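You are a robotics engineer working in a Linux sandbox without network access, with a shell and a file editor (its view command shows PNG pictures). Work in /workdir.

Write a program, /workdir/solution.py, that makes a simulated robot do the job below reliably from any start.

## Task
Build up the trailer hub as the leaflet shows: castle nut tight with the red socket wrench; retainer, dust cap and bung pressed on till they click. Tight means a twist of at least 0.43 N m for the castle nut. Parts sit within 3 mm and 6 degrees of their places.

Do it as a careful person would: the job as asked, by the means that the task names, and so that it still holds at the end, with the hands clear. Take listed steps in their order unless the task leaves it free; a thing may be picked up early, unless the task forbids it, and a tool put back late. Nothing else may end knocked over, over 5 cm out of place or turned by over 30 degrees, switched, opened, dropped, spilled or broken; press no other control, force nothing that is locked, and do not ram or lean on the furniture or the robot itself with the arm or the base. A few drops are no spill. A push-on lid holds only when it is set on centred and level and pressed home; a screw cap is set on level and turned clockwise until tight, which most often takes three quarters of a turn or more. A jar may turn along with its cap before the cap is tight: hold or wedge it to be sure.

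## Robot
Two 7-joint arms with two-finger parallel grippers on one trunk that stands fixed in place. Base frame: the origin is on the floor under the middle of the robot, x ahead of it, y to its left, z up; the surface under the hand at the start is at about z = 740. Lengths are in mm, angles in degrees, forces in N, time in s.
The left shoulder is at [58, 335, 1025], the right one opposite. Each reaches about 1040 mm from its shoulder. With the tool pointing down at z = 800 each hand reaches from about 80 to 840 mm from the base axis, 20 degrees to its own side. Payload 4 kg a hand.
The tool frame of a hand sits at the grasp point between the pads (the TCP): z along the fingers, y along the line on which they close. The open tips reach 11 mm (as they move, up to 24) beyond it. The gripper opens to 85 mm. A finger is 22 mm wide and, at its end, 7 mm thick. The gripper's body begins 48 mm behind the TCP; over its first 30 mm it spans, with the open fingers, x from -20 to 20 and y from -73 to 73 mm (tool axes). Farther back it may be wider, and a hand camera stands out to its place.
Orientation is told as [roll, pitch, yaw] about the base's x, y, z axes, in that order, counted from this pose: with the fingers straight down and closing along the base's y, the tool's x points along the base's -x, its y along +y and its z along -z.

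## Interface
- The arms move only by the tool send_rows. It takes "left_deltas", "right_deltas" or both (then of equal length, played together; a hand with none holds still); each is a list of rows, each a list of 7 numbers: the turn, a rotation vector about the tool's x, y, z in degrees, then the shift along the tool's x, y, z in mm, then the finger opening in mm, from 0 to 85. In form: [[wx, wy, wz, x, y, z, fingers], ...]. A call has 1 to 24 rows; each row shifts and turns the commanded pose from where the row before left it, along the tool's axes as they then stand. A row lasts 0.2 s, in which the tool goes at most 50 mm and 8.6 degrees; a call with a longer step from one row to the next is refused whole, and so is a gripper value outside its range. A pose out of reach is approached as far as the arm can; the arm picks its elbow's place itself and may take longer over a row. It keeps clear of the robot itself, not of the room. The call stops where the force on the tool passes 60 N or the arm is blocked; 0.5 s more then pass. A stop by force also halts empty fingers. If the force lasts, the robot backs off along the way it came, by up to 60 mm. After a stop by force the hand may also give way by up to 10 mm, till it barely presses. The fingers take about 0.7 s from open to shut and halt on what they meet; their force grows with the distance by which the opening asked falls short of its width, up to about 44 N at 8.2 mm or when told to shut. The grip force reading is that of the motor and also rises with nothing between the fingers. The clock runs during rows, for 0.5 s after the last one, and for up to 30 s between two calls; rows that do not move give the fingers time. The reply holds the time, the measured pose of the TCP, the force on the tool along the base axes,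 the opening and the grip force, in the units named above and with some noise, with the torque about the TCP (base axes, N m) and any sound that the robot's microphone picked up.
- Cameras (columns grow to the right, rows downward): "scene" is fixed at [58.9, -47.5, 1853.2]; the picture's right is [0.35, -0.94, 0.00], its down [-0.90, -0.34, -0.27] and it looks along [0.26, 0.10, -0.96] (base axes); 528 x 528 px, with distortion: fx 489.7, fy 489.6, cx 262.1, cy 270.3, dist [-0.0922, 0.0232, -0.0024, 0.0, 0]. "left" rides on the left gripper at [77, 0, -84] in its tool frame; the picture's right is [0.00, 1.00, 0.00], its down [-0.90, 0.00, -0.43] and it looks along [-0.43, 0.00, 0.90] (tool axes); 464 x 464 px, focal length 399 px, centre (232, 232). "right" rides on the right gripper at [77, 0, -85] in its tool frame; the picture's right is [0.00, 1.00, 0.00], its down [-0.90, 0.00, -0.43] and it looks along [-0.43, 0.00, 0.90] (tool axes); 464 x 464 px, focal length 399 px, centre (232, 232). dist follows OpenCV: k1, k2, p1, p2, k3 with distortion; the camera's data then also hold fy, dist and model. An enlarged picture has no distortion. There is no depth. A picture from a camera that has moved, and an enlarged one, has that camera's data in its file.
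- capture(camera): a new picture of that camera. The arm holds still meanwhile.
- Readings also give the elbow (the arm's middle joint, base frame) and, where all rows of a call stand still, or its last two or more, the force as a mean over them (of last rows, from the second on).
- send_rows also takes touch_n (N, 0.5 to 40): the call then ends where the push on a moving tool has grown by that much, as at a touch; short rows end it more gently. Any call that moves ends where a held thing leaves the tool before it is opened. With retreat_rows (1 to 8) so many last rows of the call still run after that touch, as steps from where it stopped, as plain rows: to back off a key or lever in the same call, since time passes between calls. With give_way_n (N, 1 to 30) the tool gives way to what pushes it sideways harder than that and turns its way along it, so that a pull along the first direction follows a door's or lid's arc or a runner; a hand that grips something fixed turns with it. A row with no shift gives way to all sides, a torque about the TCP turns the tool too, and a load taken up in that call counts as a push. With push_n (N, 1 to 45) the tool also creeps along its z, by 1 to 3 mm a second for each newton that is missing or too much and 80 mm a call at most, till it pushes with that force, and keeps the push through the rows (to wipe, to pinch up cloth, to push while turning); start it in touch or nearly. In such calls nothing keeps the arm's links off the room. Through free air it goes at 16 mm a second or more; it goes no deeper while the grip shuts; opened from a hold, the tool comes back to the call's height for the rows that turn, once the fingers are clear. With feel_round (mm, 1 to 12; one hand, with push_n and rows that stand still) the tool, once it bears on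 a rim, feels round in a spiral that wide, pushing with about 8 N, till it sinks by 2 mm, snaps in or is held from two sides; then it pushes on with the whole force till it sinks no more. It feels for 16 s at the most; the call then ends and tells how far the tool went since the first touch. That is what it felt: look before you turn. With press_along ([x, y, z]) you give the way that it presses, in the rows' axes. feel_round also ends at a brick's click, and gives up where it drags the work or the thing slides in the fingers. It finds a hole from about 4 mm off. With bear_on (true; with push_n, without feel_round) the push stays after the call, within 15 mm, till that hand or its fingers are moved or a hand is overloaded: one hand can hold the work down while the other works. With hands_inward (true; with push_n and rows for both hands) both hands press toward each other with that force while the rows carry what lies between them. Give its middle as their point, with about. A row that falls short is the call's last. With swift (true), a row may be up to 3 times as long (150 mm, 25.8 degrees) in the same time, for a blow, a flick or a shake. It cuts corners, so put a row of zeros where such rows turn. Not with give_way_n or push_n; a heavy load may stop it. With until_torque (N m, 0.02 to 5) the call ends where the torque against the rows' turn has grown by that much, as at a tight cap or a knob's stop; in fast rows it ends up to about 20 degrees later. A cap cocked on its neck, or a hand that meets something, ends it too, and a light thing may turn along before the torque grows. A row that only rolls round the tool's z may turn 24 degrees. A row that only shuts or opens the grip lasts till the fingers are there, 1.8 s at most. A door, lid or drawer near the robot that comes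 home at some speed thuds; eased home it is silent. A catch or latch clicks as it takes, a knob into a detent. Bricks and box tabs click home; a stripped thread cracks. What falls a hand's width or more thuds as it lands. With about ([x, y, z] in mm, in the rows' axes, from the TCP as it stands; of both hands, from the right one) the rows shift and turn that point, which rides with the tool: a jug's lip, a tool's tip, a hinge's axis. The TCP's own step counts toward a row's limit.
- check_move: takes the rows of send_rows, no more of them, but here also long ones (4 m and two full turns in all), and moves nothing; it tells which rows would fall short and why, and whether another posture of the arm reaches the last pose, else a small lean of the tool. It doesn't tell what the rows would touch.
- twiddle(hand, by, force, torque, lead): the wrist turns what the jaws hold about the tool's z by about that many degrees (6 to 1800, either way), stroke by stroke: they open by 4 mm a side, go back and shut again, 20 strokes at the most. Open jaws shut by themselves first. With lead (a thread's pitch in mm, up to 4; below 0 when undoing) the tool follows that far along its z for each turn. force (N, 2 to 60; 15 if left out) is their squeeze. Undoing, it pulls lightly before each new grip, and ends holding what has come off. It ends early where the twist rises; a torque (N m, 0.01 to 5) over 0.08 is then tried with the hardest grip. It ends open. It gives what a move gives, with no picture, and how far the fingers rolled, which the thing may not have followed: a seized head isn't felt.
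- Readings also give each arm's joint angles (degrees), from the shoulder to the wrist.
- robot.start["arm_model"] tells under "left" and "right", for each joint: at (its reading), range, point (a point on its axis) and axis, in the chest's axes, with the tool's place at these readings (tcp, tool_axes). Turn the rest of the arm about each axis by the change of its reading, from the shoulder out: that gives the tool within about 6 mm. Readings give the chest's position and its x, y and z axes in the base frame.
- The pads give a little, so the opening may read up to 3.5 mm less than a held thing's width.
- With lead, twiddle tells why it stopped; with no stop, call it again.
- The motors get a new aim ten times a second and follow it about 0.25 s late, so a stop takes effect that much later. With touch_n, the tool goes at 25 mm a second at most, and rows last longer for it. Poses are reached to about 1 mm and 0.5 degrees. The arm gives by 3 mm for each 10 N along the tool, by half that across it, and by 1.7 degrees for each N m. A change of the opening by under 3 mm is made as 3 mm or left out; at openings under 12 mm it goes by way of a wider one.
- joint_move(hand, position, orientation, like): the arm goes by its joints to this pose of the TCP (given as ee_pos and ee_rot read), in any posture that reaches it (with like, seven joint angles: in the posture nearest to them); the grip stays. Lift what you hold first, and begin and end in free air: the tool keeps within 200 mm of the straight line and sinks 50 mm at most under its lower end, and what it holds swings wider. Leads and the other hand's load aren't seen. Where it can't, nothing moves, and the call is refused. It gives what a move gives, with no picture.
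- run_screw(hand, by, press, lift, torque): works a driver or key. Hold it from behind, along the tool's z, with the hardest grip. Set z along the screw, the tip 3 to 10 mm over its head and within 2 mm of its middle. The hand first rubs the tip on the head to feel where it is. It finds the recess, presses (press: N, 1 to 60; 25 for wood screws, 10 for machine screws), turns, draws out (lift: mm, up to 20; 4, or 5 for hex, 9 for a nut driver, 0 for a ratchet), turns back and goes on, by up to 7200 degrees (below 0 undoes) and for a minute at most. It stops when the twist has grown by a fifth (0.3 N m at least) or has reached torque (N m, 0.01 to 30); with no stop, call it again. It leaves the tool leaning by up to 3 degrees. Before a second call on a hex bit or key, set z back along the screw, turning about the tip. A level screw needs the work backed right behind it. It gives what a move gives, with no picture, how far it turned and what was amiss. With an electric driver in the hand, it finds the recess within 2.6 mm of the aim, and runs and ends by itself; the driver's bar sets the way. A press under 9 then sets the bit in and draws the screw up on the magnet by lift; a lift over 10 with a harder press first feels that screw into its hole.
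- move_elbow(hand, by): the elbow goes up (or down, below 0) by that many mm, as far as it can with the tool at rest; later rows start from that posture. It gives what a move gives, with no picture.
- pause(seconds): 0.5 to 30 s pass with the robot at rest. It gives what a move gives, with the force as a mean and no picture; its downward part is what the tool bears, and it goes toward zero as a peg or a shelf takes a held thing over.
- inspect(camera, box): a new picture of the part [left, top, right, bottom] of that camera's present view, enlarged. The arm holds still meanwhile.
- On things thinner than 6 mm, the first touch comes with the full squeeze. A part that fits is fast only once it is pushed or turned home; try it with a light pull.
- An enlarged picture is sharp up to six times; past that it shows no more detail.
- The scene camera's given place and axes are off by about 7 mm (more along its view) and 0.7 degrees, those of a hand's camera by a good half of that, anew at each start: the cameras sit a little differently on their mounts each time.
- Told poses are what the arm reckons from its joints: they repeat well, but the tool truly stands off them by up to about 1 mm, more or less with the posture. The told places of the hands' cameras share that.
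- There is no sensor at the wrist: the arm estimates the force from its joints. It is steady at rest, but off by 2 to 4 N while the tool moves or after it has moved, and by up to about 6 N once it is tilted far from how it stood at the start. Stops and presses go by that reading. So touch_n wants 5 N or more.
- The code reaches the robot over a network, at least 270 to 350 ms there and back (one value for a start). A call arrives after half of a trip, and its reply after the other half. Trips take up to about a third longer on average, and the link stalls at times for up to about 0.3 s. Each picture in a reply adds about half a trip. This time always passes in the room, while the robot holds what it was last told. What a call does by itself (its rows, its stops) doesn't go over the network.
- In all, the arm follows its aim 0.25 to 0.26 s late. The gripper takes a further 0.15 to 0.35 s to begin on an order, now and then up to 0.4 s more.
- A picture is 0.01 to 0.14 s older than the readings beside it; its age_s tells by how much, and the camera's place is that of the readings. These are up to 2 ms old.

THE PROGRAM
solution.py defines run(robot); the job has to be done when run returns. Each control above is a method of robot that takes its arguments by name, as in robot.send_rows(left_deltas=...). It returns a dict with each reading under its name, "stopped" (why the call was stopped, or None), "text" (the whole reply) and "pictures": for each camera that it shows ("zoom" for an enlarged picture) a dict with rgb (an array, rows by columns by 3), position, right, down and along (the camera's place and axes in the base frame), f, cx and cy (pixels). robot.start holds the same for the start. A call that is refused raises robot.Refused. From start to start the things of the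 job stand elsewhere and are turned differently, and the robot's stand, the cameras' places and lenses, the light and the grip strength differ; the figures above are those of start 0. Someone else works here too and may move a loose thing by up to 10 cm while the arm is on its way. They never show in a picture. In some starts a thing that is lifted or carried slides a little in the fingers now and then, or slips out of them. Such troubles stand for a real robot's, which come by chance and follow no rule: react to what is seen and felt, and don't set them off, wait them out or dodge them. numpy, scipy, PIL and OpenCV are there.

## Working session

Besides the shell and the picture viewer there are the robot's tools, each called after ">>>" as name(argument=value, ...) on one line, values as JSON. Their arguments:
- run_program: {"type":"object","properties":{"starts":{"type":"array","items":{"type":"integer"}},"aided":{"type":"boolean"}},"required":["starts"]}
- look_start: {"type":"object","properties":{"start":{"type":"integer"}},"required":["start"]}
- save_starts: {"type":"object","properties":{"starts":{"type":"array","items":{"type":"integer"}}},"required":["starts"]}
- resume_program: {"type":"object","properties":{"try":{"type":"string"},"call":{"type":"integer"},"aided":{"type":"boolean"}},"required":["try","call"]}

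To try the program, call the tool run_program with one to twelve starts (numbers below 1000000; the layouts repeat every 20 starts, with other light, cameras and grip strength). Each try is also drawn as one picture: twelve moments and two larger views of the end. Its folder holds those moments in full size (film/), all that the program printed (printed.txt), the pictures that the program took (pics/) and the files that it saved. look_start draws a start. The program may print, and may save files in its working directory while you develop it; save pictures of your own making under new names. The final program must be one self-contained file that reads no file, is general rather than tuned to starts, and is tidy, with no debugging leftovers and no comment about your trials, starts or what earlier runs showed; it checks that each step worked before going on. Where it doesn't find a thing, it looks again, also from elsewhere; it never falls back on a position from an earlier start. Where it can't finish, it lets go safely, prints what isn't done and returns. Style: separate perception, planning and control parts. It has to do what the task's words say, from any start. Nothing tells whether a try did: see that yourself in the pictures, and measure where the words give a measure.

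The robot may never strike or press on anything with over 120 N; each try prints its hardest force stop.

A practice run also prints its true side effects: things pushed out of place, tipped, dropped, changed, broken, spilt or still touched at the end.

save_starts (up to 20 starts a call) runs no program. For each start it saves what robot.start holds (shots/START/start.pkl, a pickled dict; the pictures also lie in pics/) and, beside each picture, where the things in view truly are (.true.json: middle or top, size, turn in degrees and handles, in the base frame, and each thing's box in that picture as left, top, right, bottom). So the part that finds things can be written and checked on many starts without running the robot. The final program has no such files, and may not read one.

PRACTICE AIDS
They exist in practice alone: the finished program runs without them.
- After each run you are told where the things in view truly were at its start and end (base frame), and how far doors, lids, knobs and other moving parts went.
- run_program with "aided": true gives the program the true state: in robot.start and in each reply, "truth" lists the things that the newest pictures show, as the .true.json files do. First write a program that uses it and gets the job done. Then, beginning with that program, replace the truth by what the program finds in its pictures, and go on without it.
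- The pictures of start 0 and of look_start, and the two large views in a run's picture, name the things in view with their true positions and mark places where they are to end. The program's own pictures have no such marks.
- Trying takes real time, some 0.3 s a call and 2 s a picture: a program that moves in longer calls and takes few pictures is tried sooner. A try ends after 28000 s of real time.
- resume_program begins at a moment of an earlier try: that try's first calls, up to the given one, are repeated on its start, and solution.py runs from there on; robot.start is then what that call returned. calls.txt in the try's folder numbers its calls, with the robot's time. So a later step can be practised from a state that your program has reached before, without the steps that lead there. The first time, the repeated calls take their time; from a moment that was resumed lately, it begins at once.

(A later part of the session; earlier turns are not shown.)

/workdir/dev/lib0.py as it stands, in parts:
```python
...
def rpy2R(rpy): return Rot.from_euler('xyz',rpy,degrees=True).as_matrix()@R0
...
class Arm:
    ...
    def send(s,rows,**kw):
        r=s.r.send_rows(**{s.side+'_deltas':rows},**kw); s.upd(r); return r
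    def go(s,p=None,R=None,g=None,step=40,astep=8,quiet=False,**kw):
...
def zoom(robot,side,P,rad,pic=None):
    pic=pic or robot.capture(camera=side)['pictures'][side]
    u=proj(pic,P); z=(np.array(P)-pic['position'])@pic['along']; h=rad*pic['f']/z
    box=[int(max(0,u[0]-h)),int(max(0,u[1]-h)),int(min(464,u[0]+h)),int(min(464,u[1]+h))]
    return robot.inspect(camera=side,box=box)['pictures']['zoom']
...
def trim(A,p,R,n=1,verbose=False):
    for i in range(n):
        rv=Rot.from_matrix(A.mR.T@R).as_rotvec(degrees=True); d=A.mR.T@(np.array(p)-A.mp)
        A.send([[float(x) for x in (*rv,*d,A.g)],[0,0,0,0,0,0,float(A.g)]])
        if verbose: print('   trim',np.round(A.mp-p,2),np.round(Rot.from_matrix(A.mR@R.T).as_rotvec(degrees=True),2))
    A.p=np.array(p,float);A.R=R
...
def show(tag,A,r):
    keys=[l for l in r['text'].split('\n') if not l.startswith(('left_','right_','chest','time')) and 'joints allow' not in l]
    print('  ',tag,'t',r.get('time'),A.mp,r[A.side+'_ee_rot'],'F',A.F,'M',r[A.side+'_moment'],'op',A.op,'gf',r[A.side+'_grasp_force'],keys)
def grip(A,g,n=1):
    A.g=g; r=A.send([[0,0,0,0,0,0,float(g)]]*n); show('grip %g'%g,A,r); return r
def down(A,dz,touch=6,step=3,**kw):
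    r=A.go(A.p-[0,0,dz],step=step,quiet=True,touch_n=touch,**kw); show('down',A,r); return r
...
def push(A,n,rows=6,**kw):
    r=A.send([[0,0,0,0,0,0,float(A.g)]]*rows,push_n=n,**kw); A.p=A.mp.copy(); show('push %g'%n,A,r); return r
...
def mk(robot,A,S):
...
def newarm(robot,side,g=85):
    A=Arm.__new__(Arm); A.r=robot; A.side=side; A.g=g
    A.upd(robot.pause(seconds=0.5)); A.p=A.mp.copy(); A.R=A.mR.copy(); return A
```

```bash
cd /workdir; cat /tmp/cal.py; cat runs/014_start4/printed.txt | tail -60; tail -30 runs/014_start4/calls.txt
```

```text
import sys,pickle; sys.path.insert(0,'/workdir/dev')
from vis import *
from scipy.ndimage import map_coordinates
from scipy.optimize import least_squares
from scipy.spatial.transform import Rotation as Rot
np.set_printoptions(precision=2,suppress=True,linewidth=200)
items=pickle.load(open('runs/004_start4/log.pkl','rb'))
def bolt_px(pic,P):
    g=pic['rgb'].astype(float).mean(2)
    u=proj(pic,P); s=pic['f']/np.linalg.norm(P-pic['position'])
    for it in range(3):
        yy,xx=np.mgrid[:464,:464]+0.5
        m=(np.hypot(xx-u[0],yy-u[1])<s*(14 if it==0 else 11.5))&(g>130)&(np.abs(pic['rgb'][...,1].astype(int)-pic['rgb'][...,0])<18)
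        if m.sum()<30: return None
        u=np.array([xx[m].mean(),yy[m].mean()])
    c=onz(pic,u,P[2]); t=np.linspace(0,2*np.pi,40,endpoint=False); r=np.arange(7,12,0.1)
    Q=c+np.stack([np.outer(np.cos(t),r),np.outer(np.sin(t),r),np.zeros((40,len(r)))],-1)
    uu=proj(pic,Q); v=map_coordinates(g,[uu[...,1]-.5,uu[...,0]-.5],order=3)
    d=-np.gradient(v,axis=1); k=d.argmax(1); 
    e=Q[np.arange(40),k]
    o=least_squares(lambda x:np.hypot(*(e[:,:2]-x[:2]).T)-x[2],[*c[:2],9.3],loss='soft_l1',f_scale=.1)
    if np.abs(o.fun).mean()>0.2: return None
    return proj(pic,[*o.x[:2],P[2]]),o.x[2]
sq=np.array([[1,1],[1,-1],[-1,1],[-1,-1.]])
for side in ('left','right'):
    obs=[]
    its=[i for i in items if i['side']==side]
    for j,it in enumerate(its):
        pic=it['pic']
        Rc=np.stack([pic['right'],pic['down'],pic['along']],1)
        if j<3: print('mount',it['R'].T@(pic['position']-it['p']),Rot.from_matrix(it['R'].T@Rc).as_rotvec(degrees=True),pic['f'],pic['cx'],pic['position'],pic['right'])
        for b in range(4):
            o=bolt_px(pic,np.array([*(np.array([530,0])+54*sq[b]),751.]))
            if o: obs.append((j,b,o[0],o[1]))
    print(len(obs),np.mean([o[3] for o in obs]))
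    def cam(pic,x):
        Rc=np.stack([pic['right'],pic['down'],pic['along']],1); R2=Rc@Rot.from_rotvec(x[3:6],degrees=True).as_matrix()
        return dict(position=pic['position']+Rc@x[:3],right=R2[:,0],down=R2[:,1],along=R2[:,2],f=pic['f']*(1+x[11]/100),cx=pic['cx'],cy=pic['cy'])
    def res(x,fix):
        out=[]
        for j,b,u,_ in obs:
            c,s=np.cos(np.radians(x[9])),np.sin(np.radians(x[9]))
            P=np.array([*(x[6:8]+x[10]*np.array([[c,-s],[s,c]])@sq[b]),x[8]])
            out.append(proj(cam(its[j]['pic'],x),P)-u)
        return np.r_[np.ravel(out),x[11]*fix]
    for fix in (100,0):
        o=least_squares(res,[0,0,0,0,0,0,530,0,751,0,54,0],args=(fix,))
        print(side,o.x,'rms',np.sqrt((o.fun**2).mean()))
    r=o.fun[:-1].reshape(-1,2)
    for j in range(len(its)):
        k=[i for i,ob in enumerate(obs) if ob[0]==j]
        print(j,len(k),r[k].mean(0),r[k].std(0))
right go [530.9  -0.7 980. ] -> [530.6  -1.2 979.4] [-1.4, 0.2, 171.0] F [-0.2 -1.9  2.8] op 85.2 stop None q [35.5, 38.2, 2.3, 63.9, -2.3, 76.8, -42.2] []
right go [530.9  -0.7 980. ] -> [530.9  -1.2 979.6] [-0.1, -0.1, -99.7] F [-1.1  1.1  1.5] op 85.2 stop None q [26.4, 40.8, -17.8, 61.3, 11.7, 79.7, 38.1] []
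[('red socket wrench', [([537.0, -368.0, 779.0], -104.0, 0)])]
   trim [ 0.03  0.08 -0.11] [-0.22 -0.05 -0.1 ]
   grip 0 t 446.7 [ 537.8 -367.8  782.3] [0.0, -0.2, -104.2] F [-0.6 -0.4  3.6] M [0.19, -0.07, 0.11] op 34.7 gf 48.4 []
[('red socket wrench', [([538.0, -368.0, 802.0], -104.0, 0)])]
right go [ 537.6 -367.9  960. ] -> [ 538.1 -367.4  959. ] [-0.1, -0.2, -104.1] F [-0.4  1.4 -1.5] op 34.7 stop None q [-15.1, 28.6, -16.4, 86.4, 8.7, 66.3, 73.0] []
right go [530.9  -0.7 960. ] -> [531.   -0.9 958.8] [-0.1, 0.1, -38.0] F [-0.9 -0.5 -1.8] op 34.7 stop None q [19.9, 43.9, -32.1, 63.6, 22.1, 78.3, 93.0] []
[('red socket wrench', [([531.0, -1.0, 955.0], -38.0, 0)]), ('castle nut', [([530.0, 0.0, 867.0], -98.0, 0)])]
right go [530.9  -0.7 920.8] -> [531.3   0.1 919.8] [-0.1, 0.0, -38.0] F [-1.6 -0.5 -3.1] op 34.7 stop None q [19.8, 45.7, -31.5, 67.6, 23.0, 72.7, 91.9] []
   trim [ 0.1  -0.76 -0.11] [-0.02  0.14  0.  ]
[('red socket wrench', [([531.0, -1.0, 917.0], -38.0, 0)]), ('castle nut', [([530.0, 0.0, 867.0], -98.0, 0)])]
   down t 461.6 [530.6  -0.7 914.7] [-0.1, 0.1, -38.0] F [-0.6 -1.  -1.2] M [0.3, -0.01, 0.09] op 34.7 gf 48.5 ["stopped in row 5 (right hand): the force on the tool changed by as much as was asked; the commanded pose now lies on the row's line, as far along as the tool got"]
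[('red socket wrench', [([531.0, -1.0, 912.0], -38.0, 1)]), ('castle nut', [([530.0, 0.0, 867.0], -98.0, 0)])]
   turn t 463.5 [530.6  -0.5 915.1] [-0.1, 0.3, -48.0] F [-1.3  1.6 -0.6] M [0.07, 0.0, 0.01] op 34.7 gf 48.6 []
   turn t 465.0 [530.4  -0.6 915.6] [0.0, 0.1, -57.9] F [-3.7  1.5  0.4] M [-0.1, -0.05, 0.0] op 34.7 gf 49.0 []
[('red socket wrench', [([530.0, -1.0, 912.0], -57.0, 1)]), ('castle nut', [([530.0, 0.0, 867.0], -98.0, 0)]), ('spindle washer', [([530.0, 0.0, 858.0], -98.0, 0)])]
   turn t 466.8 [531.2  -1.5 915.7] [-0.1, 0.1, -68.1] F [0.  0.6 1.6] M [-0.19, -0.12, 0.03] op 34.7 gf 48.9 []
   turn t 468.1 [530.9  -1.4 915.8] [-0.1, -0.1, -78.0] F [ 0.3 -2.4  1. ] M [0.29, 0.12, 0.02] op 34.7 gf 49.1 []
[('red socket wrench', [([531.0, -1.0, 913.0], -78.0, 0)]), ('castle nut', [([530.0, 0.0, 867.0], -98.0, 0)]), ('spindle washer', [([530.0, 0.0, 858.0], -98.0, 0)])]
   turn t 469.9 [530.9  -1.  915.7] [-0.3, -0.1, -88.0] F [ 1.3 -1.1  0.5] M [0.11, 0.2, 0.13] op 34.7 gf 48.9 []
   turn t 471.9 [531.5  -2.5 915.8] [0.0, -0.1, -97.8] F [-1.   2.3 -2.6] M [-0.24, -0.12, 0.04] op 34.7 gf 47.8 []
[('red socket wrench', [([531.0, -2.0, 913.0], -97.0, 1)]), ('castle nut', [([530.0, 0.0, 867.0], -98.0, 0)]), ('spindle washer', [([530.0, 0.0, 858.0], -98.0, 0)])]
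   turn t 473.7 [530.9  -1.3 915.7] [-0.3, 0.0, -107.8] F [-1.1  0.5 -0.9] M [0.2, 0.03, 0.0] op 34.7 gf 48.9 []
   turn t 474.9 [531.8  -2.4 916. ] [0.1, 0.0, -117.9] F [0.5 0.1 0.8] M [-0.14, -0.04, -0.09] op 34.7 gf 48.5 []
[('red socket wrench', [([531.0, -2.0, 913.0], -117.0, 1)]), ('castle nut', [([530.0, 0.0, 867.0], -98.0, 0)]), ('spindle washer', [([530.0, 0.0, 858.0], -98.0, 0)])]
   turn t 476.9 [531.4  -1.5 915.9] [-0.1, -0.3, -128.0] F [ 0.3 -2.  -0.7] M [0.28, 0.12, 0.06] op 34.7 gf 48.9 []
   turn t 478.1 [531.7  -1.6 916. ] [0.1, -0.2, -137.8] F [-0.1 -0.9  1.4] M [0.07, -0.19, 0.05] op 34.7 gf 48.4 []
[('red socket wrench', [([531.0, -2.0, 913.0], -137.0, 1)]), ('castle nut', [([530.0, 0.0, 867.0], -98.0, 0)]), ('spindle washer', [([530.0, 0.0, 858.0], -98.0, 0)])]
   turn t 480.0 [531.2  -1.5 915.9] [-0.1, -0.3, -147.8] F [-0.5 -1.5  2.5] M [0.25, -0.08, -0.05] op 34.7 gf 48.8 []
   turn t 481.3 [531.5  -1.6 915.9] [0.0, -0.3, -157.9] F [ 0.  -2.3  4.2] M [0.24, 0.13, 0.09] op 34.7 gf 48.6 []
[('red socket wrench', [([531.0, -2.0, 913.0], -157.0, 0)]), ('castle nut', [([530.0, 0.0, 867.0], -98.0, 0)]), ('spindle washer', [([530.0, 0.0, 858.0], -98.0, 0)])]
   turn t 483.1 [531.5  -1.4 915.9] [0.1, -0.2, -167.9] F [ 0.8 -1.6  1.2] M [0.24, 0.24, 0.03] op 34.7 gf 48.4 []
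   turn t 484.3 [531.5  -1.5 916. ] [0.1, 0.1, -178.2] F [ 0.2 -2.9  2.1] M [0.43, 0.02, 0.0] op 34.7 gf 48.3 []
[('red socket wrench', [([531.0, -1.0, 913.0], -178.0, 1)]), ('castle nut', [([530.0, 0.0, 867.0], -98.0, 0)]), ('spindle washer', [([530.0, 0.0, 858.0], -98.0, 0)])]
   turn t 486.1 [531.8  -1.5 916. ] [0.1, -0.2, 171.8] F [ 0.6 -1.5  1.1] M [0.09, 0.16, -0.06] op 34.7 gf 48.4 []
   turn t 487.3 [531.2  -2.5 916. ] [0.2, -0.1, 162.0] F [-1.8  0.6  0. ] M [-0.42, -0.05, -0.02] op 34.7 gf 48.5 []
[('red socket wrench', [([531.0, -2.0, 913.0], 163.0, 1)]), ('castle nut', [([530.0, 0.0, 867.0], -98.0, 0)]), ('spindle washer', [([530.0, 0.0, 858.0], -98.0, 0)])]
   turn t 489.1 [531.1  -2.  916. ] [-0.1, 0.1, 152.1] F [ 0.4 -1.8  2.3] M [0.14, -0.06, 0.05] op 34.7 gf 48.5 []
   turn t 490.4 [531.6  -1.8 915.6] [0.0, -0.2, 141.8] F [-0.7 -0.9 -0.3] M [-0.12, 0.01, 0.07] op 34.7 gf 48.4 []
[('red socket wrench', [([532.0, -1.0, 913.0], 142.0, 0)]), ('castle nut', [([530.0, 0.0, 867.0], -98.0, 0)]), ('spindle washer', [([530.0, 0.0, 858.0], -98.0, 0)])]
   turn t 492.2 [530.8  -1.3 916.1] [0.1, 0.2, 131.9] F [-1.7  2.   1.3] M [-0.21, -0.08, -0.07] op 34.7 gf 48.5 []
   turn t 493.4 [531.8  -1.8 915.7] [0.1, -0.3, 122.1] F [-0.3 -0.3  1.7] M [0.17, -0.03, -0.03] op 34.7 gf 48.7 []
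[('red socket wrench', [([532.0, -2.0, 913.0], 123.0, 0)]), ('castle nut', [([530.0, 0.0, 867.0], -98.0, 0)]), ('spindle washer', [([530.0, 0.0, 858.0], -98.0, 0)])]
   turn t 495.2 [531.4  -1.9 915.8] [0.0, 0.0, 111.9] F [-0.4 -0.8  1.5] M [0.15, -0.11, 0.03] op 34.7 gf 48.3 []
   turn t 496.5 [530.6  -1.8 915.7] [0.1, -0.3, 102.0] F [-1.6 -0.9  1.8] M [0.19, -0.07, -0.08] op 34.7 gf 48.6 []
[('red socket wrench', [([531.0, -2.0, 913.0], 103.0, 0)]), ('castle nut', [([530.0, 0.0, 867.0], -98.0, 0)]), ('spindle washer', [([530.0, 0.0, 858.0], -98.0, 0)])]
   turn t 498.3 [531.8  -2.1 915.8] [0.1, 0.0, 92.1] F [ 0.8 -1.2  0.3] M [0.21, 0.2, 0.02] op 34.7 gf 48.5 []
   turn t 499.6 [531.1  -2.  915.9] [0.1, -0.2, 82.2] F [-0.9 -0.3  2.4] M [-0.04, 0.06, 0.02] op 34.7 gf 47.8 []
[('red socket wrench', [([531.0, -2.0, 913.0], 83.0, 0)]), ('castle nut', [([530.0, 0.0, 867.0], -98.0, 0)]), ('spindle washer', [([530.0, 0.0, 858.0], -98.0, 0)])]
   turn t 501.3 [531.   -1.5 916. ] [0.2, 0.0, 72.0] F [ 1.4 -0.2  1.3] M [0.07, 0.34, -0.09] op 34.7 gf 48.2 []
   turn t 502.6 [531.5  -2.3 916.1] [0.1, 0.2, 62.1] F [-0.8  1.6 -0.2] M [-0.18, -0.14, 0.1] op 34.7 gf 48.6 []
[('red socket wrench', [([531.0, -2.0, 913.0], 63.0, 1)]), ('castle nut', [([530.0, 0.0, 867.0], -98.0, 0)]), ('spindle washer', [([530.0, 0.0, 858.0], -98.0, 0)])]
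   turn t 504.3 [531.   -1.3 916.1] [0.1, 0.0, 51.9] F [-0.2 -1.7  1.6] M [0.31, -0.09, -0.01] op 34.7 gf 48.7 []
   turn t 505.6 [530.6  -1.5 916.1] [0.2, -0.1, 42.0] F [ 0.6 -1.   1.9] M [0.3, 0.23, 0.0] op 34.7 gf 48.7 []
[('red socket wrench', [([531.0, -1.0, 913.0], 43.0, 0)]), ('castle nut', [([530.0, 0.0, 867.0], -98.0, 0)]), ('spindle washer', [([530.0, 0.0, 858.0], -98.0, 0)])]
   turn t 507.3 [532.1  -2.5 916.1] [0.0, 0.2, 32.0] F [ 0.7 -0.3  1.4] M [-0.08, 0.12, 0.01] op 34.7 gf 48.8 []
   turn t 508.6 [531.3  -1.8 915.8] [0.0, 0.1, 22.3] F [-0.8 -1.1  2. ] M [0.21, 0.08, -0.12] op 34.7 gf 48.8 []
[('red socket wrench', [([531.0, -2.0, 912.0], 22.0, 1)]), ('castle nut', [([530.0, 0.0, 867.0], -98.0, 0)]), ('spindle washer', [([530.0, 0.0, 858.0], -98.0, 0)])]
221 480.0 s send_rows
222 481.3 s send_rows
223 481.6 s capture
224 483.1 s send_rows
225 484.3 s send_rows
226 484.7 s capture
227 486.1 s send_rows
228 487.3 s send_rows
229 487.8 s capture
230 489.1 s send_rows
231 490.4 s send_rows
232 490.7 s capture
233 492.2 s send_rows
234 493.4 s send_rows
235 493.8 s capture
236 495.2 s send_rows
237 496.5 s send_rows
238 496.9 s capture
239 498.3 s send_rows
240 499.6 s send_rows
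241 499.9 s capture
242 501.3 s send_rows
243 502.6 s send_rows
244 502.9 s capture
245 504.3 s send_rows
246 505.6 s send_rows
247 505.9 s capture
248 507.3 s send_rows
249 508.6 s send_rows
250 508.9 s capture
```

```bash
cd /workdir; ls pics start0/pics runs/002_start0/pics | head -60; cat shots/4/pics/000_scene.true.json | head -60; cat runs/014_start4/calls.txt | sed -n 180,205p
```

```text
pics:
leaf.png
m.png
m2.png
r.png
r2.png
scenes0.png
scenes1.png

runs/002_start0/pics:
000_left.json
000_left.png
000_right.json
000_right.png
000_scene.json
000_scene.png
001_zoom.json
001_zoom.png
002_zoom.json
002_zoom.png
003_zoom.json
003_zoom.png
004_zoom.json
004_zoom.png
005_zoom.json
005_zoom.png

start0/pics:
000_left.json
000_left.png
000_right.json
000_right.png
000_scene.json
000_scene.png
{"time_s": 0.0, "things": [{"name": "grease seal", "centre": [396.0, 99.0, 744.0], "size": [49.0, 49.0, 8.0], "yaw": 150.0, "tilt": 0, "foot_top_z": [740.0, 748.0], "box": [221, 310, 248, 336]}, {"name": "large bearing", "centre": [388.0, -45.0, 747.0], "size": [43.0, 43.0, 15.0], "yaw": 68.0, "tilt": 0, "foot_top_z": [740.0, 755.0], "box": [299, 307, 321, 329]}, {"name": "hub casting", "centre": [472.0, 335.0, 775.0], "size": [130.0, 130.0, 70.0], "yaw": 36.0, "tilt": 0, "foot_top_z": [740.0, 810.0], "box": [72, 266, 140, 330]}, {"name": "small bearing", "centre": [485.0, 169.0, 747.0], "size": [39.0, 39.0, 15.0], "yaw": 5.0, "tilt": 0, "foot_top_z": [740.0, 755.0], "box": [184, 272, 203, 292]}, {"name": "spindle washer", "centre": [420.0, -140.0, 760.0], "size": [33.0, 33.0, 4.0], "yaw": -90.0, "tilt": 0, "foot_top_z": [758.0, 762.0], "box": [348, 285, 365, 302]}, {"name": "castle nut", "centre": [371.0, -218.0, 747.0], "size": [24.0, 28.0, 14.0], "yaw": 163.0, "tilt": 0, "foot_top_z":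 [740.0, 754.0], "box": [392, 307, 407, 322]}, {"name": "nut retainer", "centre": [573.0, -216.0, 746.0], "size": [34.0, 34.0, 12.0], "yaw": 108.0, "tilt": 0, "foot_top_z": [740.0, 752.0], "box": [370, 211, 387, 229]}, {"name": "dust cap", "centre": [481.0, -246.0, 759.0], "size": [49.0, 49.0, 38.0], "yaw": -21.0, "tilt": 0, "foot_top_z": [740.0, 778.0], "box": [390, 244, 417, 272]}, {"name": "rubber bung", "centre": [573.0, -145.0, 747.0], "size": [26.0, 26.0, 14.0], "yaw": 88.0, "tilt": 0, "foot_top_z": [740.0, 754.0], "box": [338, 216, 351, 230]}, {"name": "red socket wrench", "centre": [537.0, -368.0, 779.0], "size": [120.0, 36.0, 78.0], "yaw": -104.0, "tilt": 0, "foot_top_z": [740.0, 818.0], "box": [433, 211, 461, 237]}]}180 425.3 s capture
181 426.9 s send_rows
182 428.8 s send_rows
183 429.1 s capture
184 429.6 s inspect
185 431.1 s pause
186 432.4 s send_rows
187 435.6 s send_rows
188 436.6 s send_rows
189 439.5 s send_rows
190 439.9 s capture
191 441.8 s send_rows
192 443.2 s send_rows
193 444.5 s send_rows
194 446.7 s send_rows
195 448.1 s send_rows
196 448.4 s capture
197 450.2 s send_rows
198 451.3 s send_rows
199 455.0 s send_rows
200 455.3 s capture
201 457.9 s send_rows
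202 459.1 s send_rows
203 459.5 s capture
204 461.6 s send_rows
205 462.0 s capture
```

View /workdir/start0/pics/000_scene.png

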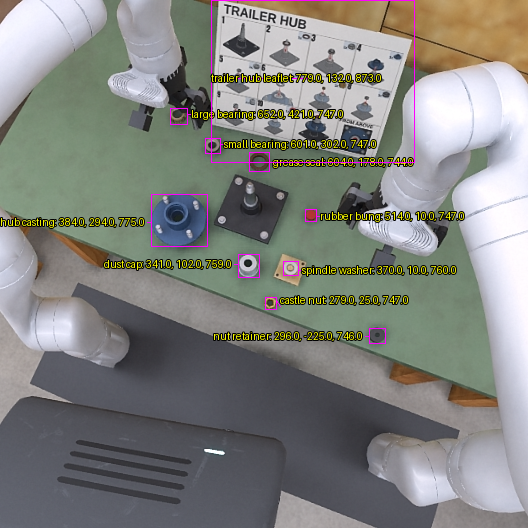

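```bash
cd /workdir; cat dev/lib0.py > solution.py; cat >> solution.py <<'EOF'
def run(robot):
    A=newarm(robot,'right',0)
    S=np.array([530.9,-0.74,0]); 
    tr,pick,look=mk(robot,A,S)
    r=tr('red socket wrench','castle nut')
    zoom(robot,'right',[S[0],S[1],870],35,r['pictures']['right'])
    down(A,25,6,2); tr('red socket wrench','castle nut')
    push(A,10,4,feel_round=3); r=tr('red socket wrench','castle nut')
    zoom(robot,'right',[S[0],S[1],870],35,r['pictures']['right'])
    if A.mp[2]>910:
        for i in range(8):
            r=A.send([[0,0,2.,0,0,0,0]]*5,push_n=10); show('turn',A,r); tr('red socket wrench','castle nut')
            if A.mp[2]<910: break
    for i in range(30):
        r=A.send([[0,0,2.5,0,0,0,0]]*2); show('turn',A,r)
        tr('red socket wrench','castle nut','spindle washer')
        if r['stopped'] or abs(r['right_moment'][2])>3: break
EOF
```

```text
(no output)
```

>>> resume_program(try="014_start4", call=202, aided=true)

```text
start 4: the program ran to its end; ended at 527 s after 68 calls; force stops 0; side effects: axle wrench is still touched; picture: runs/015_start4/film.png
truly, at the start (base frame, mm): grease seal middle [396.0, 99.0, 744.0], turned 150.0 degrees; large bearing middle [388.0, -45.0, 747.0], turned 68.0 degrees; hub casting middle [472.0, 335.0, 775.0], turned 36.0 degrees; small bearing middle [485.0, 169.0, 747.0], turned 5.0 degrees; spindle washer middle [420.0, -140.0, 760.0], turned -90.0 degrees; castle nut middle [371.0, -218.0, 747.0], turned 163.0 degrees; nut retainer middle [573.0, -216.0, 746.0], turned 108.0 degrees; dust cap middle [481.0, -246.0, 759.0], turned -21.0 degrees; rubber bung middle [573.0, -145.0, 747.0], turned 88.0 degrees; red socket wrench middle [537.0,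 -368.0, 779.0], turned -104.0 degrees
truly, at the end (base frame, mm): hub casting middle [530.0, 0.0, 825.0], turned 92.0 degrees; small bearing middle [530.0, 0.0, 848.0], turned 47.0 degrees; spindle washer middle [530.0, 0.0, 857.0], turned -108.0 degrees; nut retainer middle [573.0, -216.0, 746.0], turned 108.0 degrees; dust cap middle [481.0, -246.0, 759.0], turned -21.0 degrees; rubber bung middle [573.0, -145.0, 747.0], turned 88.0 degrees; red socket wrench middle [530.0, 0.0, 899.0], turned -163.0 degrees; trailer hub leaflet middle [823.0, -62.0, 873.0], turned -90.0 degrees
02.3] [0.0, 0.9, -149.2] F [ 0.8 -0.2 -2.3] M [0.05, 0.09, 0.05] op 34.4 gf 44.9 []
[('red socket wrench', [([530.0, 0.0, 899.0], -138.0, 0)]), ('castle nut', [([530.0, 0.0, 866.0], 165.0, 0)]), ('spindle washer', [([530.0, 0.0, 857.0], -103.0, 0)])]
   turn t 514.1 [528.9  -0.9 902.4] [-0.1, 0.9, -153.7] F [-0.4  0.  -0.5] M [-0.05, 0.05, 0.45] op 34.4 gf 44.2 []
[('red socket wrench', [([530.0, 0.0, 899.0], -139.0, 0)]), ('castle nut', [([530.0, 0.0, 866.0], 163.0, 0)]), ('spindle washer', [([530.0, 0.0, 857.0], -103.0, 0)])]
   turn t 515.9 [528.9  -0.8 902.4] [0.0, 0.9, -158.6] F [0.2 0.6 1.2] M [-0.09, 0.05, 0.46] op 34.4 gf 43.8 []
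[('red socket wrench', [([530.0, 0.0, 899.0], -144.0, 0)]), ('castle nut', [([530.0, 0.0, 866.0], 159.0, 0)]), ('spindle washer', [([530.0, 0.0, 857.0], -104.0, 0)])]
   turn t 517.6 [528.8  -0.7 902.3] [-0.2, 1.0, -163.3] F [ 1.8  0.2 -0.7] M [0.05, 0.21, 0.61] op 34.4 gf 44.5 []
[('red socket wrench', [([530.0, 0.0, 899.0], -149.0, 0)]), ('castle nut', [([530.0, 0.0, 866.0], 154.0, 0)]), ('spindle washer', [([530.0, 0.0, 857.0], -104.0, 0)])]
   turn t 519.4 [528.9  -0.7 902.2] [-0.1, 1.0, -169.1] F [ 2.8 -0.9 -2.2] M [0.05, 0.29, 0.68] op 34.4 gf 44.5 []
[('red socket wrench', [([530.0, 0.0, 899.0], -154.0, 0)]), ('castle nut', [([530.0, 0.0, 866.0], 149.0, 0)]), ('spindle washer', [([530.0, 0.0, 857.0], -105.0, 0)])]
   turn t 521.1 [529.1  -0.7 902.3] [-0.5, 0.8, -173.8] F [ 0.9  0.  -1.3] M [-0.13, 0.09, 0.66] op 34.4 gf 44.7 []
[('red socket wrench', [([530.0, 0.0, 899.0], -158.0, 0)]), ('castle nut', [([530.0, 0.0, 866.0], 145.0, 0)]), ('spindle washer', [([530.0, 0.0, 857.0], -106.0, 0)])]
   turn t 523.1 [528.7  -0.7 902.3] [-0.5, 0.7, -178.6] F [-1.   2.3 -1.6] M [-0.34, -0.07, 0.68] op 34.4 gf 45.7 []
[('red socket wrench', [([530.0, 0.0, 899.0], -160.0, 0)]), ('castle nut', [([530.0, 0.0, 866.0], 142.0, 0)]), ('spindle washer', [([530.0, 0.0, 857.0], -107.0, 0)])]
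   turn t 524.8 [529.1  -0.6 902.3] [-0.7, 0.9, 176.1] F [2.9 1.1 0.1] M [0.24, 0.33, 0.6] op 34.7 gf 46.9 []
[('red socket wrench', [([530.0, 0.0, 899.0], -162.0, 0)]), ('castle nut', [([530.0, 0.0, 866.0], 141.0, 0)]), ('spindle washer', [([530.0, 0.0, 857.0], -107.0, 0)])]
   turn t 526.6 [528.6  -0.5 902.3] [-0.8, 0.8, 171.0] F [1.  3.  0.4] M [-0.35, 0.14, 0.64] op 34.7 gf 48.6 []
[('red socket wrench', [([530.0, 0.0, 899.0], -163.0, 0)]), ('castle nut', [([530.0, 0.0, 866.0], 140.0, 0)]), ('spindle washer', [([530.0, 0.0, 857.0], -108.0, 0)])]
```

```bash
cd /workdir; cat runs/015_start4/printed.txt | cut -c1-330
```

```text
[('red socket wrench', [([531.0, -1.0, 917.0], -38.0, 0)]), ('castle nut', [([530.0, 0.0, 867.0], -98.0, 0)])]
   down t 463.4 [530.7  -0.5 914.8] [-0.1, 0.1, -38.0] F [ 0.2 -1.  -0.2] M [0.3, 0.08, 0.1] op 34.7 gf 48.9 ["stopped in row 5 (right hand): the force on the tool changed by as much as was asked; the commanded pose now lies on the row's line, as far along as the tool got"]
[('red socket wrench', [([531.0, -1.0, 912.0], -38.0, 0)]), ('castle nut', [([530.0, 0.0, 867.0], -98.0, 0)])]
   push 10 t 472.2 [529.4  -1.2 902. ] [1.1, -0.2, -39.0] F [-1.3  2.8  0.5] M [-0.16, -0.12, 0.18] op 34.7 gf 48.5 ['the right tool went since the first touch: [-0.8, -0.6, 0.3]', 'stopped in row 4 (right hand): it sank and bears again, or is held from two sides; the commanded pose is now the measured one']
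[('red socket wrench', [([530.0, -1.0, 899.0], -39.0, 1)]), ('castle nut', [([530.0, 0.0, 867.0], -99.0, 0)])]
   turn t 474.6 [529.4  -0.9 902. ] [1.0, -0.3, -43.8] F [ 1.   1.5 -0.7] M [-0.27, 0.15, 0.15] op 34.7 gf 49.0 []
[('red socket wrench', [([530.0, -1.0, 899.0], -44.0, 1)]), ('castle nut', [([530.0, 0.0, 867.0], -102.0, 0)]), ('spindle washer', [([530.0, 0.0, 858.0], -98.0, 0)])]
   turn t 476.4 [529.5  -0.8 902. ] [0.7, -0.2, -48.9] F [-0.5  1.6  0.2] M [-0.12, -0.11, 0.12] op 34.7 gf 48.1 []
[('red socket wrench', [([530.0, -1.0, 899.0], -48.0, 1)]), ('castle nut', [([530.0, 0.0, 866.0], -106.0, 0)]), ('spindle washer', [([530.0, 0.0, 858.0], -98.0, 0)])]
   turn t 478.1 [529.5  -0.9 902.1] [0.9, 0.1, -53.7] F [ 0.   0.2 -2. ] M [0.17, 0.01, 0.19] op 34.7 gf 48.5 []
[('red socket wrench', [([530.0, -1.0, 899.0], -53.0, 1)]), ('castle nut', [([530.0, 0.0, 866.0], -111.0, 0)]), ('spindle washer', [([530.0, 0.0, 857.0], -98.0, 0)])]
   turn t 479.9 [529.4  -0.9 902.1] [0.9, 0.1, -58.8] F [ 0.5  0.4 -0.3] M [-0.12, 0.06, 0.13] op 34.7 gf 48.6 []
[('red socket wrench', [([530.0, -1.0, 899.0], -58.0, 1)]), ('castle nut', [([530.0, 0.0, 866.0], -116.0, 0)]), ('spindle washer', [([530.0, 0.0, 857.0], -98.0, 0)])]
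   turn t 481.8 [529.4  -1.  902.1] [1.0, 0.3, -63.9] F [ 0.2  3.1 -2.4] M [-0.24, 0.04, 0.18] op 34.7 gf 49.1 []
[('red socket wrench', [([530.0, -1.0, 899.0], -63.0, 1)]), ('castle nut', [([530.0, 0.0, 866.0], -121.0, 0)]), ('spindle washer', [([530.0, 0.0, 857.0], -98.0, 0)])]
   turn t 483.6 [529.3  -1.  902.1] [1.1, 0.3, -69.0] F [ 0.7  1.1 -1.8] M [0.03, 0.15, 0.12] op 34.7 gf 48.2 []
[('red socket wrench', [([530.0, -1.0, 899.0], -68.0, 1)]), ('castle nut', [([530.0, 0.0, 866.0], -126.0, 0)]), ('spindle washer', [([530.0, 0.0, 857.0], -98.0, 0)])]
   turn t 485.4 [529.3  -0.9 902.1] [0.9, 0.3, -74.0] F [ 1.2  0.1 -1.7] M [0.13, 0.17, 0.22] op 34.7 gf 48.2 []
[('red socket wrench', [([530.0, -1.0, 899.0], -74.0, 1)]), ('castle nut', [([530.0, 0.0, 866.0], -131.0, 0)]), ('spindle washer', [([530.0, 0.0, 857.0], -99.0, 0)])]
   turn t 487.3 [529.3  -0.8 902. ] [0.8, 0.2, -79.0] F [-0.3  0.5 -2.7] M [-0.13, -0.01, 0.15] op 34.7 gf 48.6 []
[('red socket wrench', [([530.0, -1.0, 899.0], -79.0, 1)]), ('castle nut', [([530.0, 0.0, 866.0], -136.0, 0)]), ('spindle washer', [([530.0, 0.0, 857.0], -99.0, 0)])]
   turn t 489.1 [529.3  -0.9 902. ] [0.9, 0.6, -83.9] F [ 0.7  0.4 -1. ] M [0.02, 0.19, 0.17] op 34.7 gf 48.6 []
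[('red socket wrench', [([530.0, -1.0, 899.0], -83.0, 1)]), ('castle nut', [([530.0, 0.0, 866.0], -141.0, 0)]), ('spindle washer', [([530.0, 0.0, 857.0], -99.0, 0)])]
   turn t 490.9 [529.3  -0.8 902. ] [0.8, 0.5, -88.9] F [ 1.1  0.  -0.6] M [-0.17, 0.26, 0.07] op 34.7 gf 48.2 []
[('red socket wrench', [([530.0, 0.0, 899.0], -88.0, 1)]), ('castle nut', [([530.0, 0.0, 866.0], -146.0, 0)]), ('spindle washer', [([530.0, 0.0, 857.0], -99.0, 0)])]
   turn t 492.8 [529.3  -0.8 902. ] [0.8, 0.6, -93.8] F [-0.5  1.  -1.5] M [0.11, -0.06, 0.07] op 34.7 gf 48.3 []
[('red socket wrench', [([530.0, 0.0, 899.0], -93.0, 1)]), ('castle nut', [([530.0, 0.0, 866.0], -151.0, 0)]), ('spindle washer', [([530.0, 0.0, 857.0], -99.0, 0)])]
   turn t 494.5 [529.2  -0.8 902. ] [0.8, 0.6, -98.7] F [ 1.7  1.5 -2.2] M [0.08, 0.15, 0.28] op 34.7 gf 48.5 []
[('red socket wrench', [([529.0, 0.0, 899.0], -98.0, 1)]), ('castle nut', [([530.0, 0.0, 866.0], -156.0, 0)]), ('spindle washer', [([530.0, 0.0, 857.0], -99.0, 0)])]
   turn t 496.3 [529.4  -0.5 902.1] [0.8, 0.6, -103.9] F [ 1.2 -0.1 -1.6] M [0.34, 0.01, 0.11] op 34.7 gf 48.6 []
[('red socket wrench', [([529.0, 0.0, 899.0], -103.0, 1)]), ('castle nut', [([530.0, 0.0, 866.0], -161.0, 0)]), ('spindle washer', [([530.0, 0.0, 857.0], -100.0, 0)])]
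   turn t 498.0 [529.4  -0.5 902.1] [0.8, 0.6, -108.7] F [ 2.1  0.4 -1. ] M [0.22, 0.23, 0.23] op 34.7 gf 48.7 []
[('red socket wrench', [([529.0, 0.0, 899.0], -108.0, 1)]), ('castle nut', [([530.0, 0.0, 866.0], -166.0, 0)]), ('spindle washer', [([530.0, 0.0, 857.0], -100.0, 0)])]
   turn t 499.8 [529.4  -0.5 902.1] [0.7, 1.0, -113.9] F [ 1.3  3.  -1.9] M [-0.09, 0.23, 0.1] op 34.7 gf 48.4 []
[('red socket wrench', [([530.0, 0.0, 899.0], -113.0, 1)]), ('castle nut', [([530.0, 0.0, 866.0], -171.0, 0)]), ('spindle washer', [([530.0, 0.0, 857.0], -100.0, 0)])]
   turn t 501.7 [529.4  -0.5 902.2] [0.6, 1.0, -118.5] F [ 1.7  1.8 -3.3] M [0.01, 0.26, 0.22] op 34.7 gf 48.9 []
[('red socket wrench', [([530.0, 0.0, 899.0], -118.0, 1)]), ('castle nut', [([530.0, 0.0, 866.0], -176.0, 0)]), ('spindle washer', [([530.0, 0.0, 857.0], -100.0, 0)])]
   turn t 503.4 [529.5  -0.5 902.2] [0.4, 0.9, -123.8] F [ 3.   0.3 -3.6] M [0.4, 0.34, 0.26] op 34.7 gf 48.9 []
[('red socket wrench', [([530.0, 0.0, 899.0], -123.0, 0)]), ('castle nut', [([530.0, 0.0, 866.0], 179.0, 0)]), ('spindle washer', [([530.0, 0.0, 857.0], -101.0, 0)])]
   turn t 505.1 [529.7  -0.5 902.2] [0.2, 0.9, -128.6] F [ 2.7  1.3 -3.3] M [0.2, 0.26, 0.33] op 34.7 gf 48.6 []
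[('red socket wrench', [([530.0, 0.0, 899.0], -128.0, 0)]), ('castle nut', [([530.0, 0.0, 866.0], 175.0, 0)]), ('spindle washer', [([530.0, 0.0, 857.0], -101.0, 0)])]
   turn t 506.9 [529.7  -0.5 902.2] [0.0, 0.9, -133.4] F [ 1.4  1.4 -2.7] M [0.19, 0.0, 0.48] op 34.7 gf 48.3 []
[('red socket wrench', [([530.0, 0.0, 899.0], -133.0, 0)]), ('castle nut', [([530.0, 0.0, 866.0], 170.0, 0)]), ('spindle washer', [([530.0, 0.0, 857.0], -102.0, 0)])]
   turn t 508.7 [529.6  -0.7 902.2] [0.0, 1.0, -138.5] F [ 0.   2.3 -2. ] M [0.12, -0.15, 0.45] op 34.7 gf 48.7 []
[('red socket wrench', [([530.0, 0.0, 899.0], -137.0, 0)]), ('castle nut', [([530.0, 0.0, 866.0], 165.0, 0)]), ('spindle washer', [([530.0, 0.0, 857.0], -102.0, 0)])]
   turn t 510.5 [528.8  -1.1 902.2] [0.1, 0.9, -143.8] F [-0.8  1.6 -0.6] M [0.02, -0.08, 0.34] op 34.7 gf 47.3 []
[('red socket wrench', [([530.0, 0.0, 899.0], -138.0, 0)]), ('castle nut', [([530.0, 0.0, 866.0], 165.0, 0)]), ('spindle washer', [([530.0, 0.0, 857.0], -103.0, 0)])]
   turn t 512.3 [528.8  -1.  902.3] [0.0, 0.9, -149.2] F [ 0.8 -0.2 -2.3] M [0.05, 0.09, 0.05] op 34.4 gf 44.9 []
[('red socket wrench', [([530.0, 0.0, 899.0], -138.0, 0)]), ('castle nut', [([530.0, 0.0, 866.0], 165.0, 0)]), ('spindle washer', [([530.0, 0.0, 857.0], -103.0, 0)])]
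   turn t 514.1 [528.9  -0.9 902.4] [-0.1, 0.9, -153.7] F [-0.4  0.  -0.5] M [-0.05, 0.05, 0.45] op 34.4 gf 44.2 []
[('red socket wrench', [([530.0, 0.0, 899.0], -139.0, 0)]), ('castle nut', [([530.0, 0.0, 866.0], 163.0, 0)]), ('spindle washer', [([530.0, 0.0, 857.0], -103.0, 0)])]
   turn t 515.9 [528.9  -0.8 902.4] [0.0, 0.9, -158.6] F [0.2 0.6 1.2] M [-0.09, 0.05, 0.46] op 34.4 gf 43.8 []
[('red socket wrench', [([530.0, 0.0, 899.0], -144.0, 0)]), ('castle nut', [([530.0, 0.0, 866.0], 159.0, 0)]), ('spindle washer', [([530.0, 0.0, 857.0], -104.0, 0)])]
   turn t 517.6 [528.8  -0.7 902.3] [-0.2, 1.0, -163.3] F [ 1.8  0.2 -0.7] M [0.05, 0.21, 0.61] op 34.4 gf 44.5 []
[('red socket wrench', [([530.0, 0.0, 899.0], -149.0, 0)]), ('castle nut', [([530.0, 0.0, 866.0], 154.0, 0)]), ('spindle washer', [([530.0, 0.0, 857.0], -104.0, 0)])]
   turn t 519.4 [528.9  -0.7 902.2] [-0.1, 1.0, -169.1] F [ 2.8 -0.9 -2.2] M [0.05, 0.29, 0.68] op 34.4 gf 44.5 []
[('red socket wrench', [([530.0, 0.0, 899.0], -154.0, 0)]), ('castle nut', [([530.0, 0.0, 866.0], 149.0, 0)]), ('spindle washer', [([530.0, 0.0, 857.0], -105.0, 0)])]
   turn t 521.1 [529.1  -0.7 902.3] [-0.5, 0.8, -173.8] F [ 0.9  0.  -1.3] M [-0.13, 0.09, 0.66] op 34.4 gf 44.7 []
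[('red socket wrench', [([530.0, 0.0, 899.0], -158.0, 0)]), ('castle nut', [([530.0, 0.0, 866.0], 145.0, 0)]), ('spindle washer', [([530.0, 0.0, 857.0], -106.0, 0)])]
   turn t 523.1 [528.7  -0.7 902.3] [-0.5, 0.7, -178.6] F [-1.   2.3 -1.6] M [-0.34, -0.07, 0.68] op 34.4 gf 45.7 []
[('red socket wrench', [([530.0, 0.0, 899.0], -160.0, 0)]), ('castle nut', [([530.0, 0.0, 866.0], 142.0, 0)]), ('spindle washer', [([530.0, 0.0, 857.0], -107.0, 0)])]
   turn t 524.8 [529.1  -0.6 902.3] [-0.7, 0.9, 176.1] F [2.9 1.1 0.1] M [0.24, 0.33, 0.6] op 34.7 gf 46.9 []
[('red socket wrench', [([530.0, 0.0, 899.0], -162.0, 0)]), ('castle nut', [([530.0, 0.0, 866.0], 141.0, 0)]), ('spindle washer', [([530.0, 0.0, 857.0], -107.0, 0)])]
   turn t 526.6 [528.6  -0.5 902.3] [-0.8, 0.8, 171.0] F [1.  3.  0.4] M [-0.35, 0.14, 0.64] op 34.7 gf 48.6 []
[('red socket wrench', [([530.0, 0.0, 899.0], -163.0, 0)]), ('castle nut', [([530.0, 0.0, 866.0], 140.0, 0)]), ('spindle washer', [([530.0, 0.0, 857.0], -108.0, 0)])]
```

```bash
cd /workdir; sed -n 203,215p runs/015_start4/calls.txt; cat dev/lib0.py > solution.py; cat >> solution.py <<'EOF'
def run(robot):
    A=newarm(robot,'right',0)
    S=np.array([530.9,-0.74,0]); 
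    tr,pick,look=mk(robot,A,S)
    grip(A,55); r=tr('red socket wrench','castle nut')
    R=rpy2R([0,0,-39])
    A.go([S[0],S[1],A.p[2]+36],R,step=10); trim(A,A.p,R,1,True)
    grip(A,0); r=tr('red socket wrench','castle nut')
    for i in range(56):
        r=A.send([[0,0,2.5,0,0,0,0]]*2); show('turn',A,r)
        tr('red socket wrench','castle nut')
        if r['stopped'] or abs(r['right_moment'][2])>4: break
EOF
```

```text
203 460.5 s pause
204 460.8 s capture
205 461.4 s inspect
206 463.4 s send_rows
207 463.8 s capture
208 472.2 s send_rows
209 472.6 s capture
210 473.1 s inspect
211 474.6 s send_rows
212 474.9 s capture
213 476.4 s send_rows
214 476.7 s capture
215 478.1 s send_rows
```

>>> resume_program(try="015_start4", call=208, aided=true)

```text
start 4: the program ran to its end; ended at 567 s after 103 calls; force stops 0; side effects: axle wrench is still touched; picture: runs/016_start4/film.png
truly, at the start (base frame, mm): grease seal middle [396.0, 99.0, 744.0], turned 150.0 degrees; large bearing middle [388.0, -45.0, 747.0], turned 68.0 degrees; hub casting middle [472.0, 335.0, 775.0], turned 36.0 degrees; small bearing middle [485.0, 169.0, 747.0], turned 5.0 degrees; spindle washer middle [420.0, -140.0, 760.0], turned -90.0 degrees; castle nut middle [371.0, -218.0, 747.0], turned 163.0 degrees; nut retainer middle [573.0, -216.0, 746.0], turned 108.0 degrees; dust cap middle [481.0, -246.0, 759.0], turned -21.0 degrees; rubber bung middle [573.0, -145.0, 747.0], turned 88.0 degrees; red socket wrench middle [537.0, -368.0, 779.0], turned -104.0 degrees
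truly, at the end (base frame, mm): hub casting middle [530.0, 0.0, 825.0], turned 84.0 degrees; small bearing middle [530.0, 0.0, 847.0], turned 39.0 degrees; dust cap middle [481.0, -246.0, 759.0], turned -21.0 degrees; rubber bung middle [573.0, -145.0, 747.0], turned 88.0 degrees; red socket wrench middle [530.0, 0.0, 898.0], turned 132.0 degrees; trailer hub leaflet middle [823.0, -62.0, 873.0], turned -90.0 degrees
0, 0)]), ('castle nut', [([530.0, 0.0, 866.0], 110.0, 0)])]
   turn t 548.3 [530.4  -0.5 939.5] [0.4, 0.2, 133.5] F [-1.  -2.   6.4] M [-0.04, 0.23, 1.34] op 27.9 gf 49.7 []
[('red socket wrench', [([530.0, 0.0, 898.0], 163.0, 0)]), ('castle nut', [([530.0, 0.0, 866.0], 105.0, 0)])]
   turn t 550.1 [530.3  -0.5 939.5] [0.4, 0.3, 128.8] F [-0.9 -2.9  4.2] M [0.16, 0.43, 1.52] op 27.9 gf 50.0 []
[('red socket wrench', [([530.0, 0.0, 898.0], 158.0, 0)]), ('castle nut', [([530.0, 0.0, 866.0], 101.0, 0)])]
   turn t 552.0 [530.3  -0.5 939.5] [0.4, 0.3, 124.1] F [-1.9 -2.6  6.5] M [0.01, 0.24, 1.43] op 27.9 gf 49.6 []
[('red socket wrench', [([530.0, 0.0, 898.0], 154.0, 0)]), ('castle nut', [([530.0, 0.0, 866.0], 96.0, 0)])]
   turn t 553.7 [530.3  -0.6 939.4] [0.4, 0.2, 119.2] F [-2.  -0.8  5.7] M [-0.11, 0.27, 1.7] op 27.9 gf 50.1 []
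[('red socket wrench', [([530.0, 0.0, 898.0], 149.0, 0)]), ('castle nut', [([530.0, 0.0, 866.0], 92.0, 0)])]
   turn t 555.5 [530.2  -0.6 939.4] [0.2, 0.1, 114.4] F [-1.5 -2.3  5.2] M [0.03, 0.36, 1.76] op 28.5 gf 50.4 []
[('red socket wrench', [([530.0, 0.0, 898.0], 144.0, 0)]), ('castle nut', [([530.0, 0.0, 866.0], 87.0, 0)])]
   turn t 557.3 [530.1  -0.6 939.4] [0.2, 0.1, 109.7] F [-0.9 -2.4  4.7] M [0.02, 0.32, 1.93] op 28.5 gf 49.8 []
[('red socket wrench', [([530.0, 0.0, 898.0], 140.0, 0)]), ('castle nut', [([530.0, 0.0, 866.0], 82.0, 0)])]
   turn t 559.1 [530.1  -0.6 939.3] [0.1, 0.0, 105.0] F [-1.8 -1.6  5.4] M [0.12, 0.23, 2.1] op 28.5 gf 49.6 []
[('red socket wrench', [([530.0, 0.0, 898.0], 135.0, 0)]), ('castle nut', [([530.0, 0.0, 866.0], 78.0, 0)])]
   turn t 560.8 [530.2  -0.7 939.3] [0.0, 0.1, 100.8] F [-0.5 -4.3  5. ] M [0.27, 0.05, 2.59] op 29.1 gf 49.7 []
[('red socket wrench', [([530.0, 0.0, 898.0], 132.0, 0)]), ('castle nut', [([530.0, 0.0, 866.0], 75.0, 0)])]
   turn t 562.6 [529.9  -0.4 938.9] [0.0, 0.1, 96.4] F [-1.4 -3.8  4.8] M [0.13, 0.09, 2.92] op 32.5 gf 49.8 []
[('red socket wrench', [([530.0, 0.0, 898.0], 132.0, 0)]), ('castle nut', [([530.0, 0.0, 866.0], 75.0, 0)])]
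   turn t 564.6 [529.5   0.  938.5] [0.0, 0.2, 92.7] F [-1.9 -3.7  6.8] M [0.0, 0.17, 3.5] op 35.3 gf 50.2 []
[('red socket wrench', [([530.0, 0.0, 898.0], 132.0, 0)]), ('castle nut', [([530.0, 0.0, 866.0], 75.0, 0)])]
   turn t 566.3 [530.1  -0.6 937.9] [-0.1, 0.0, 88.6] F [-0.4 -3.7  3.6] M [0.02, 0.15, 4.25] op 38.8 gf 49.9 []
[('red socket wrench', [([530.0, 0.0, 898.0], 132.0, 0)]), ('castle nut', [([530.0, 0.0, 866.0], 75.0, 0)])]
```

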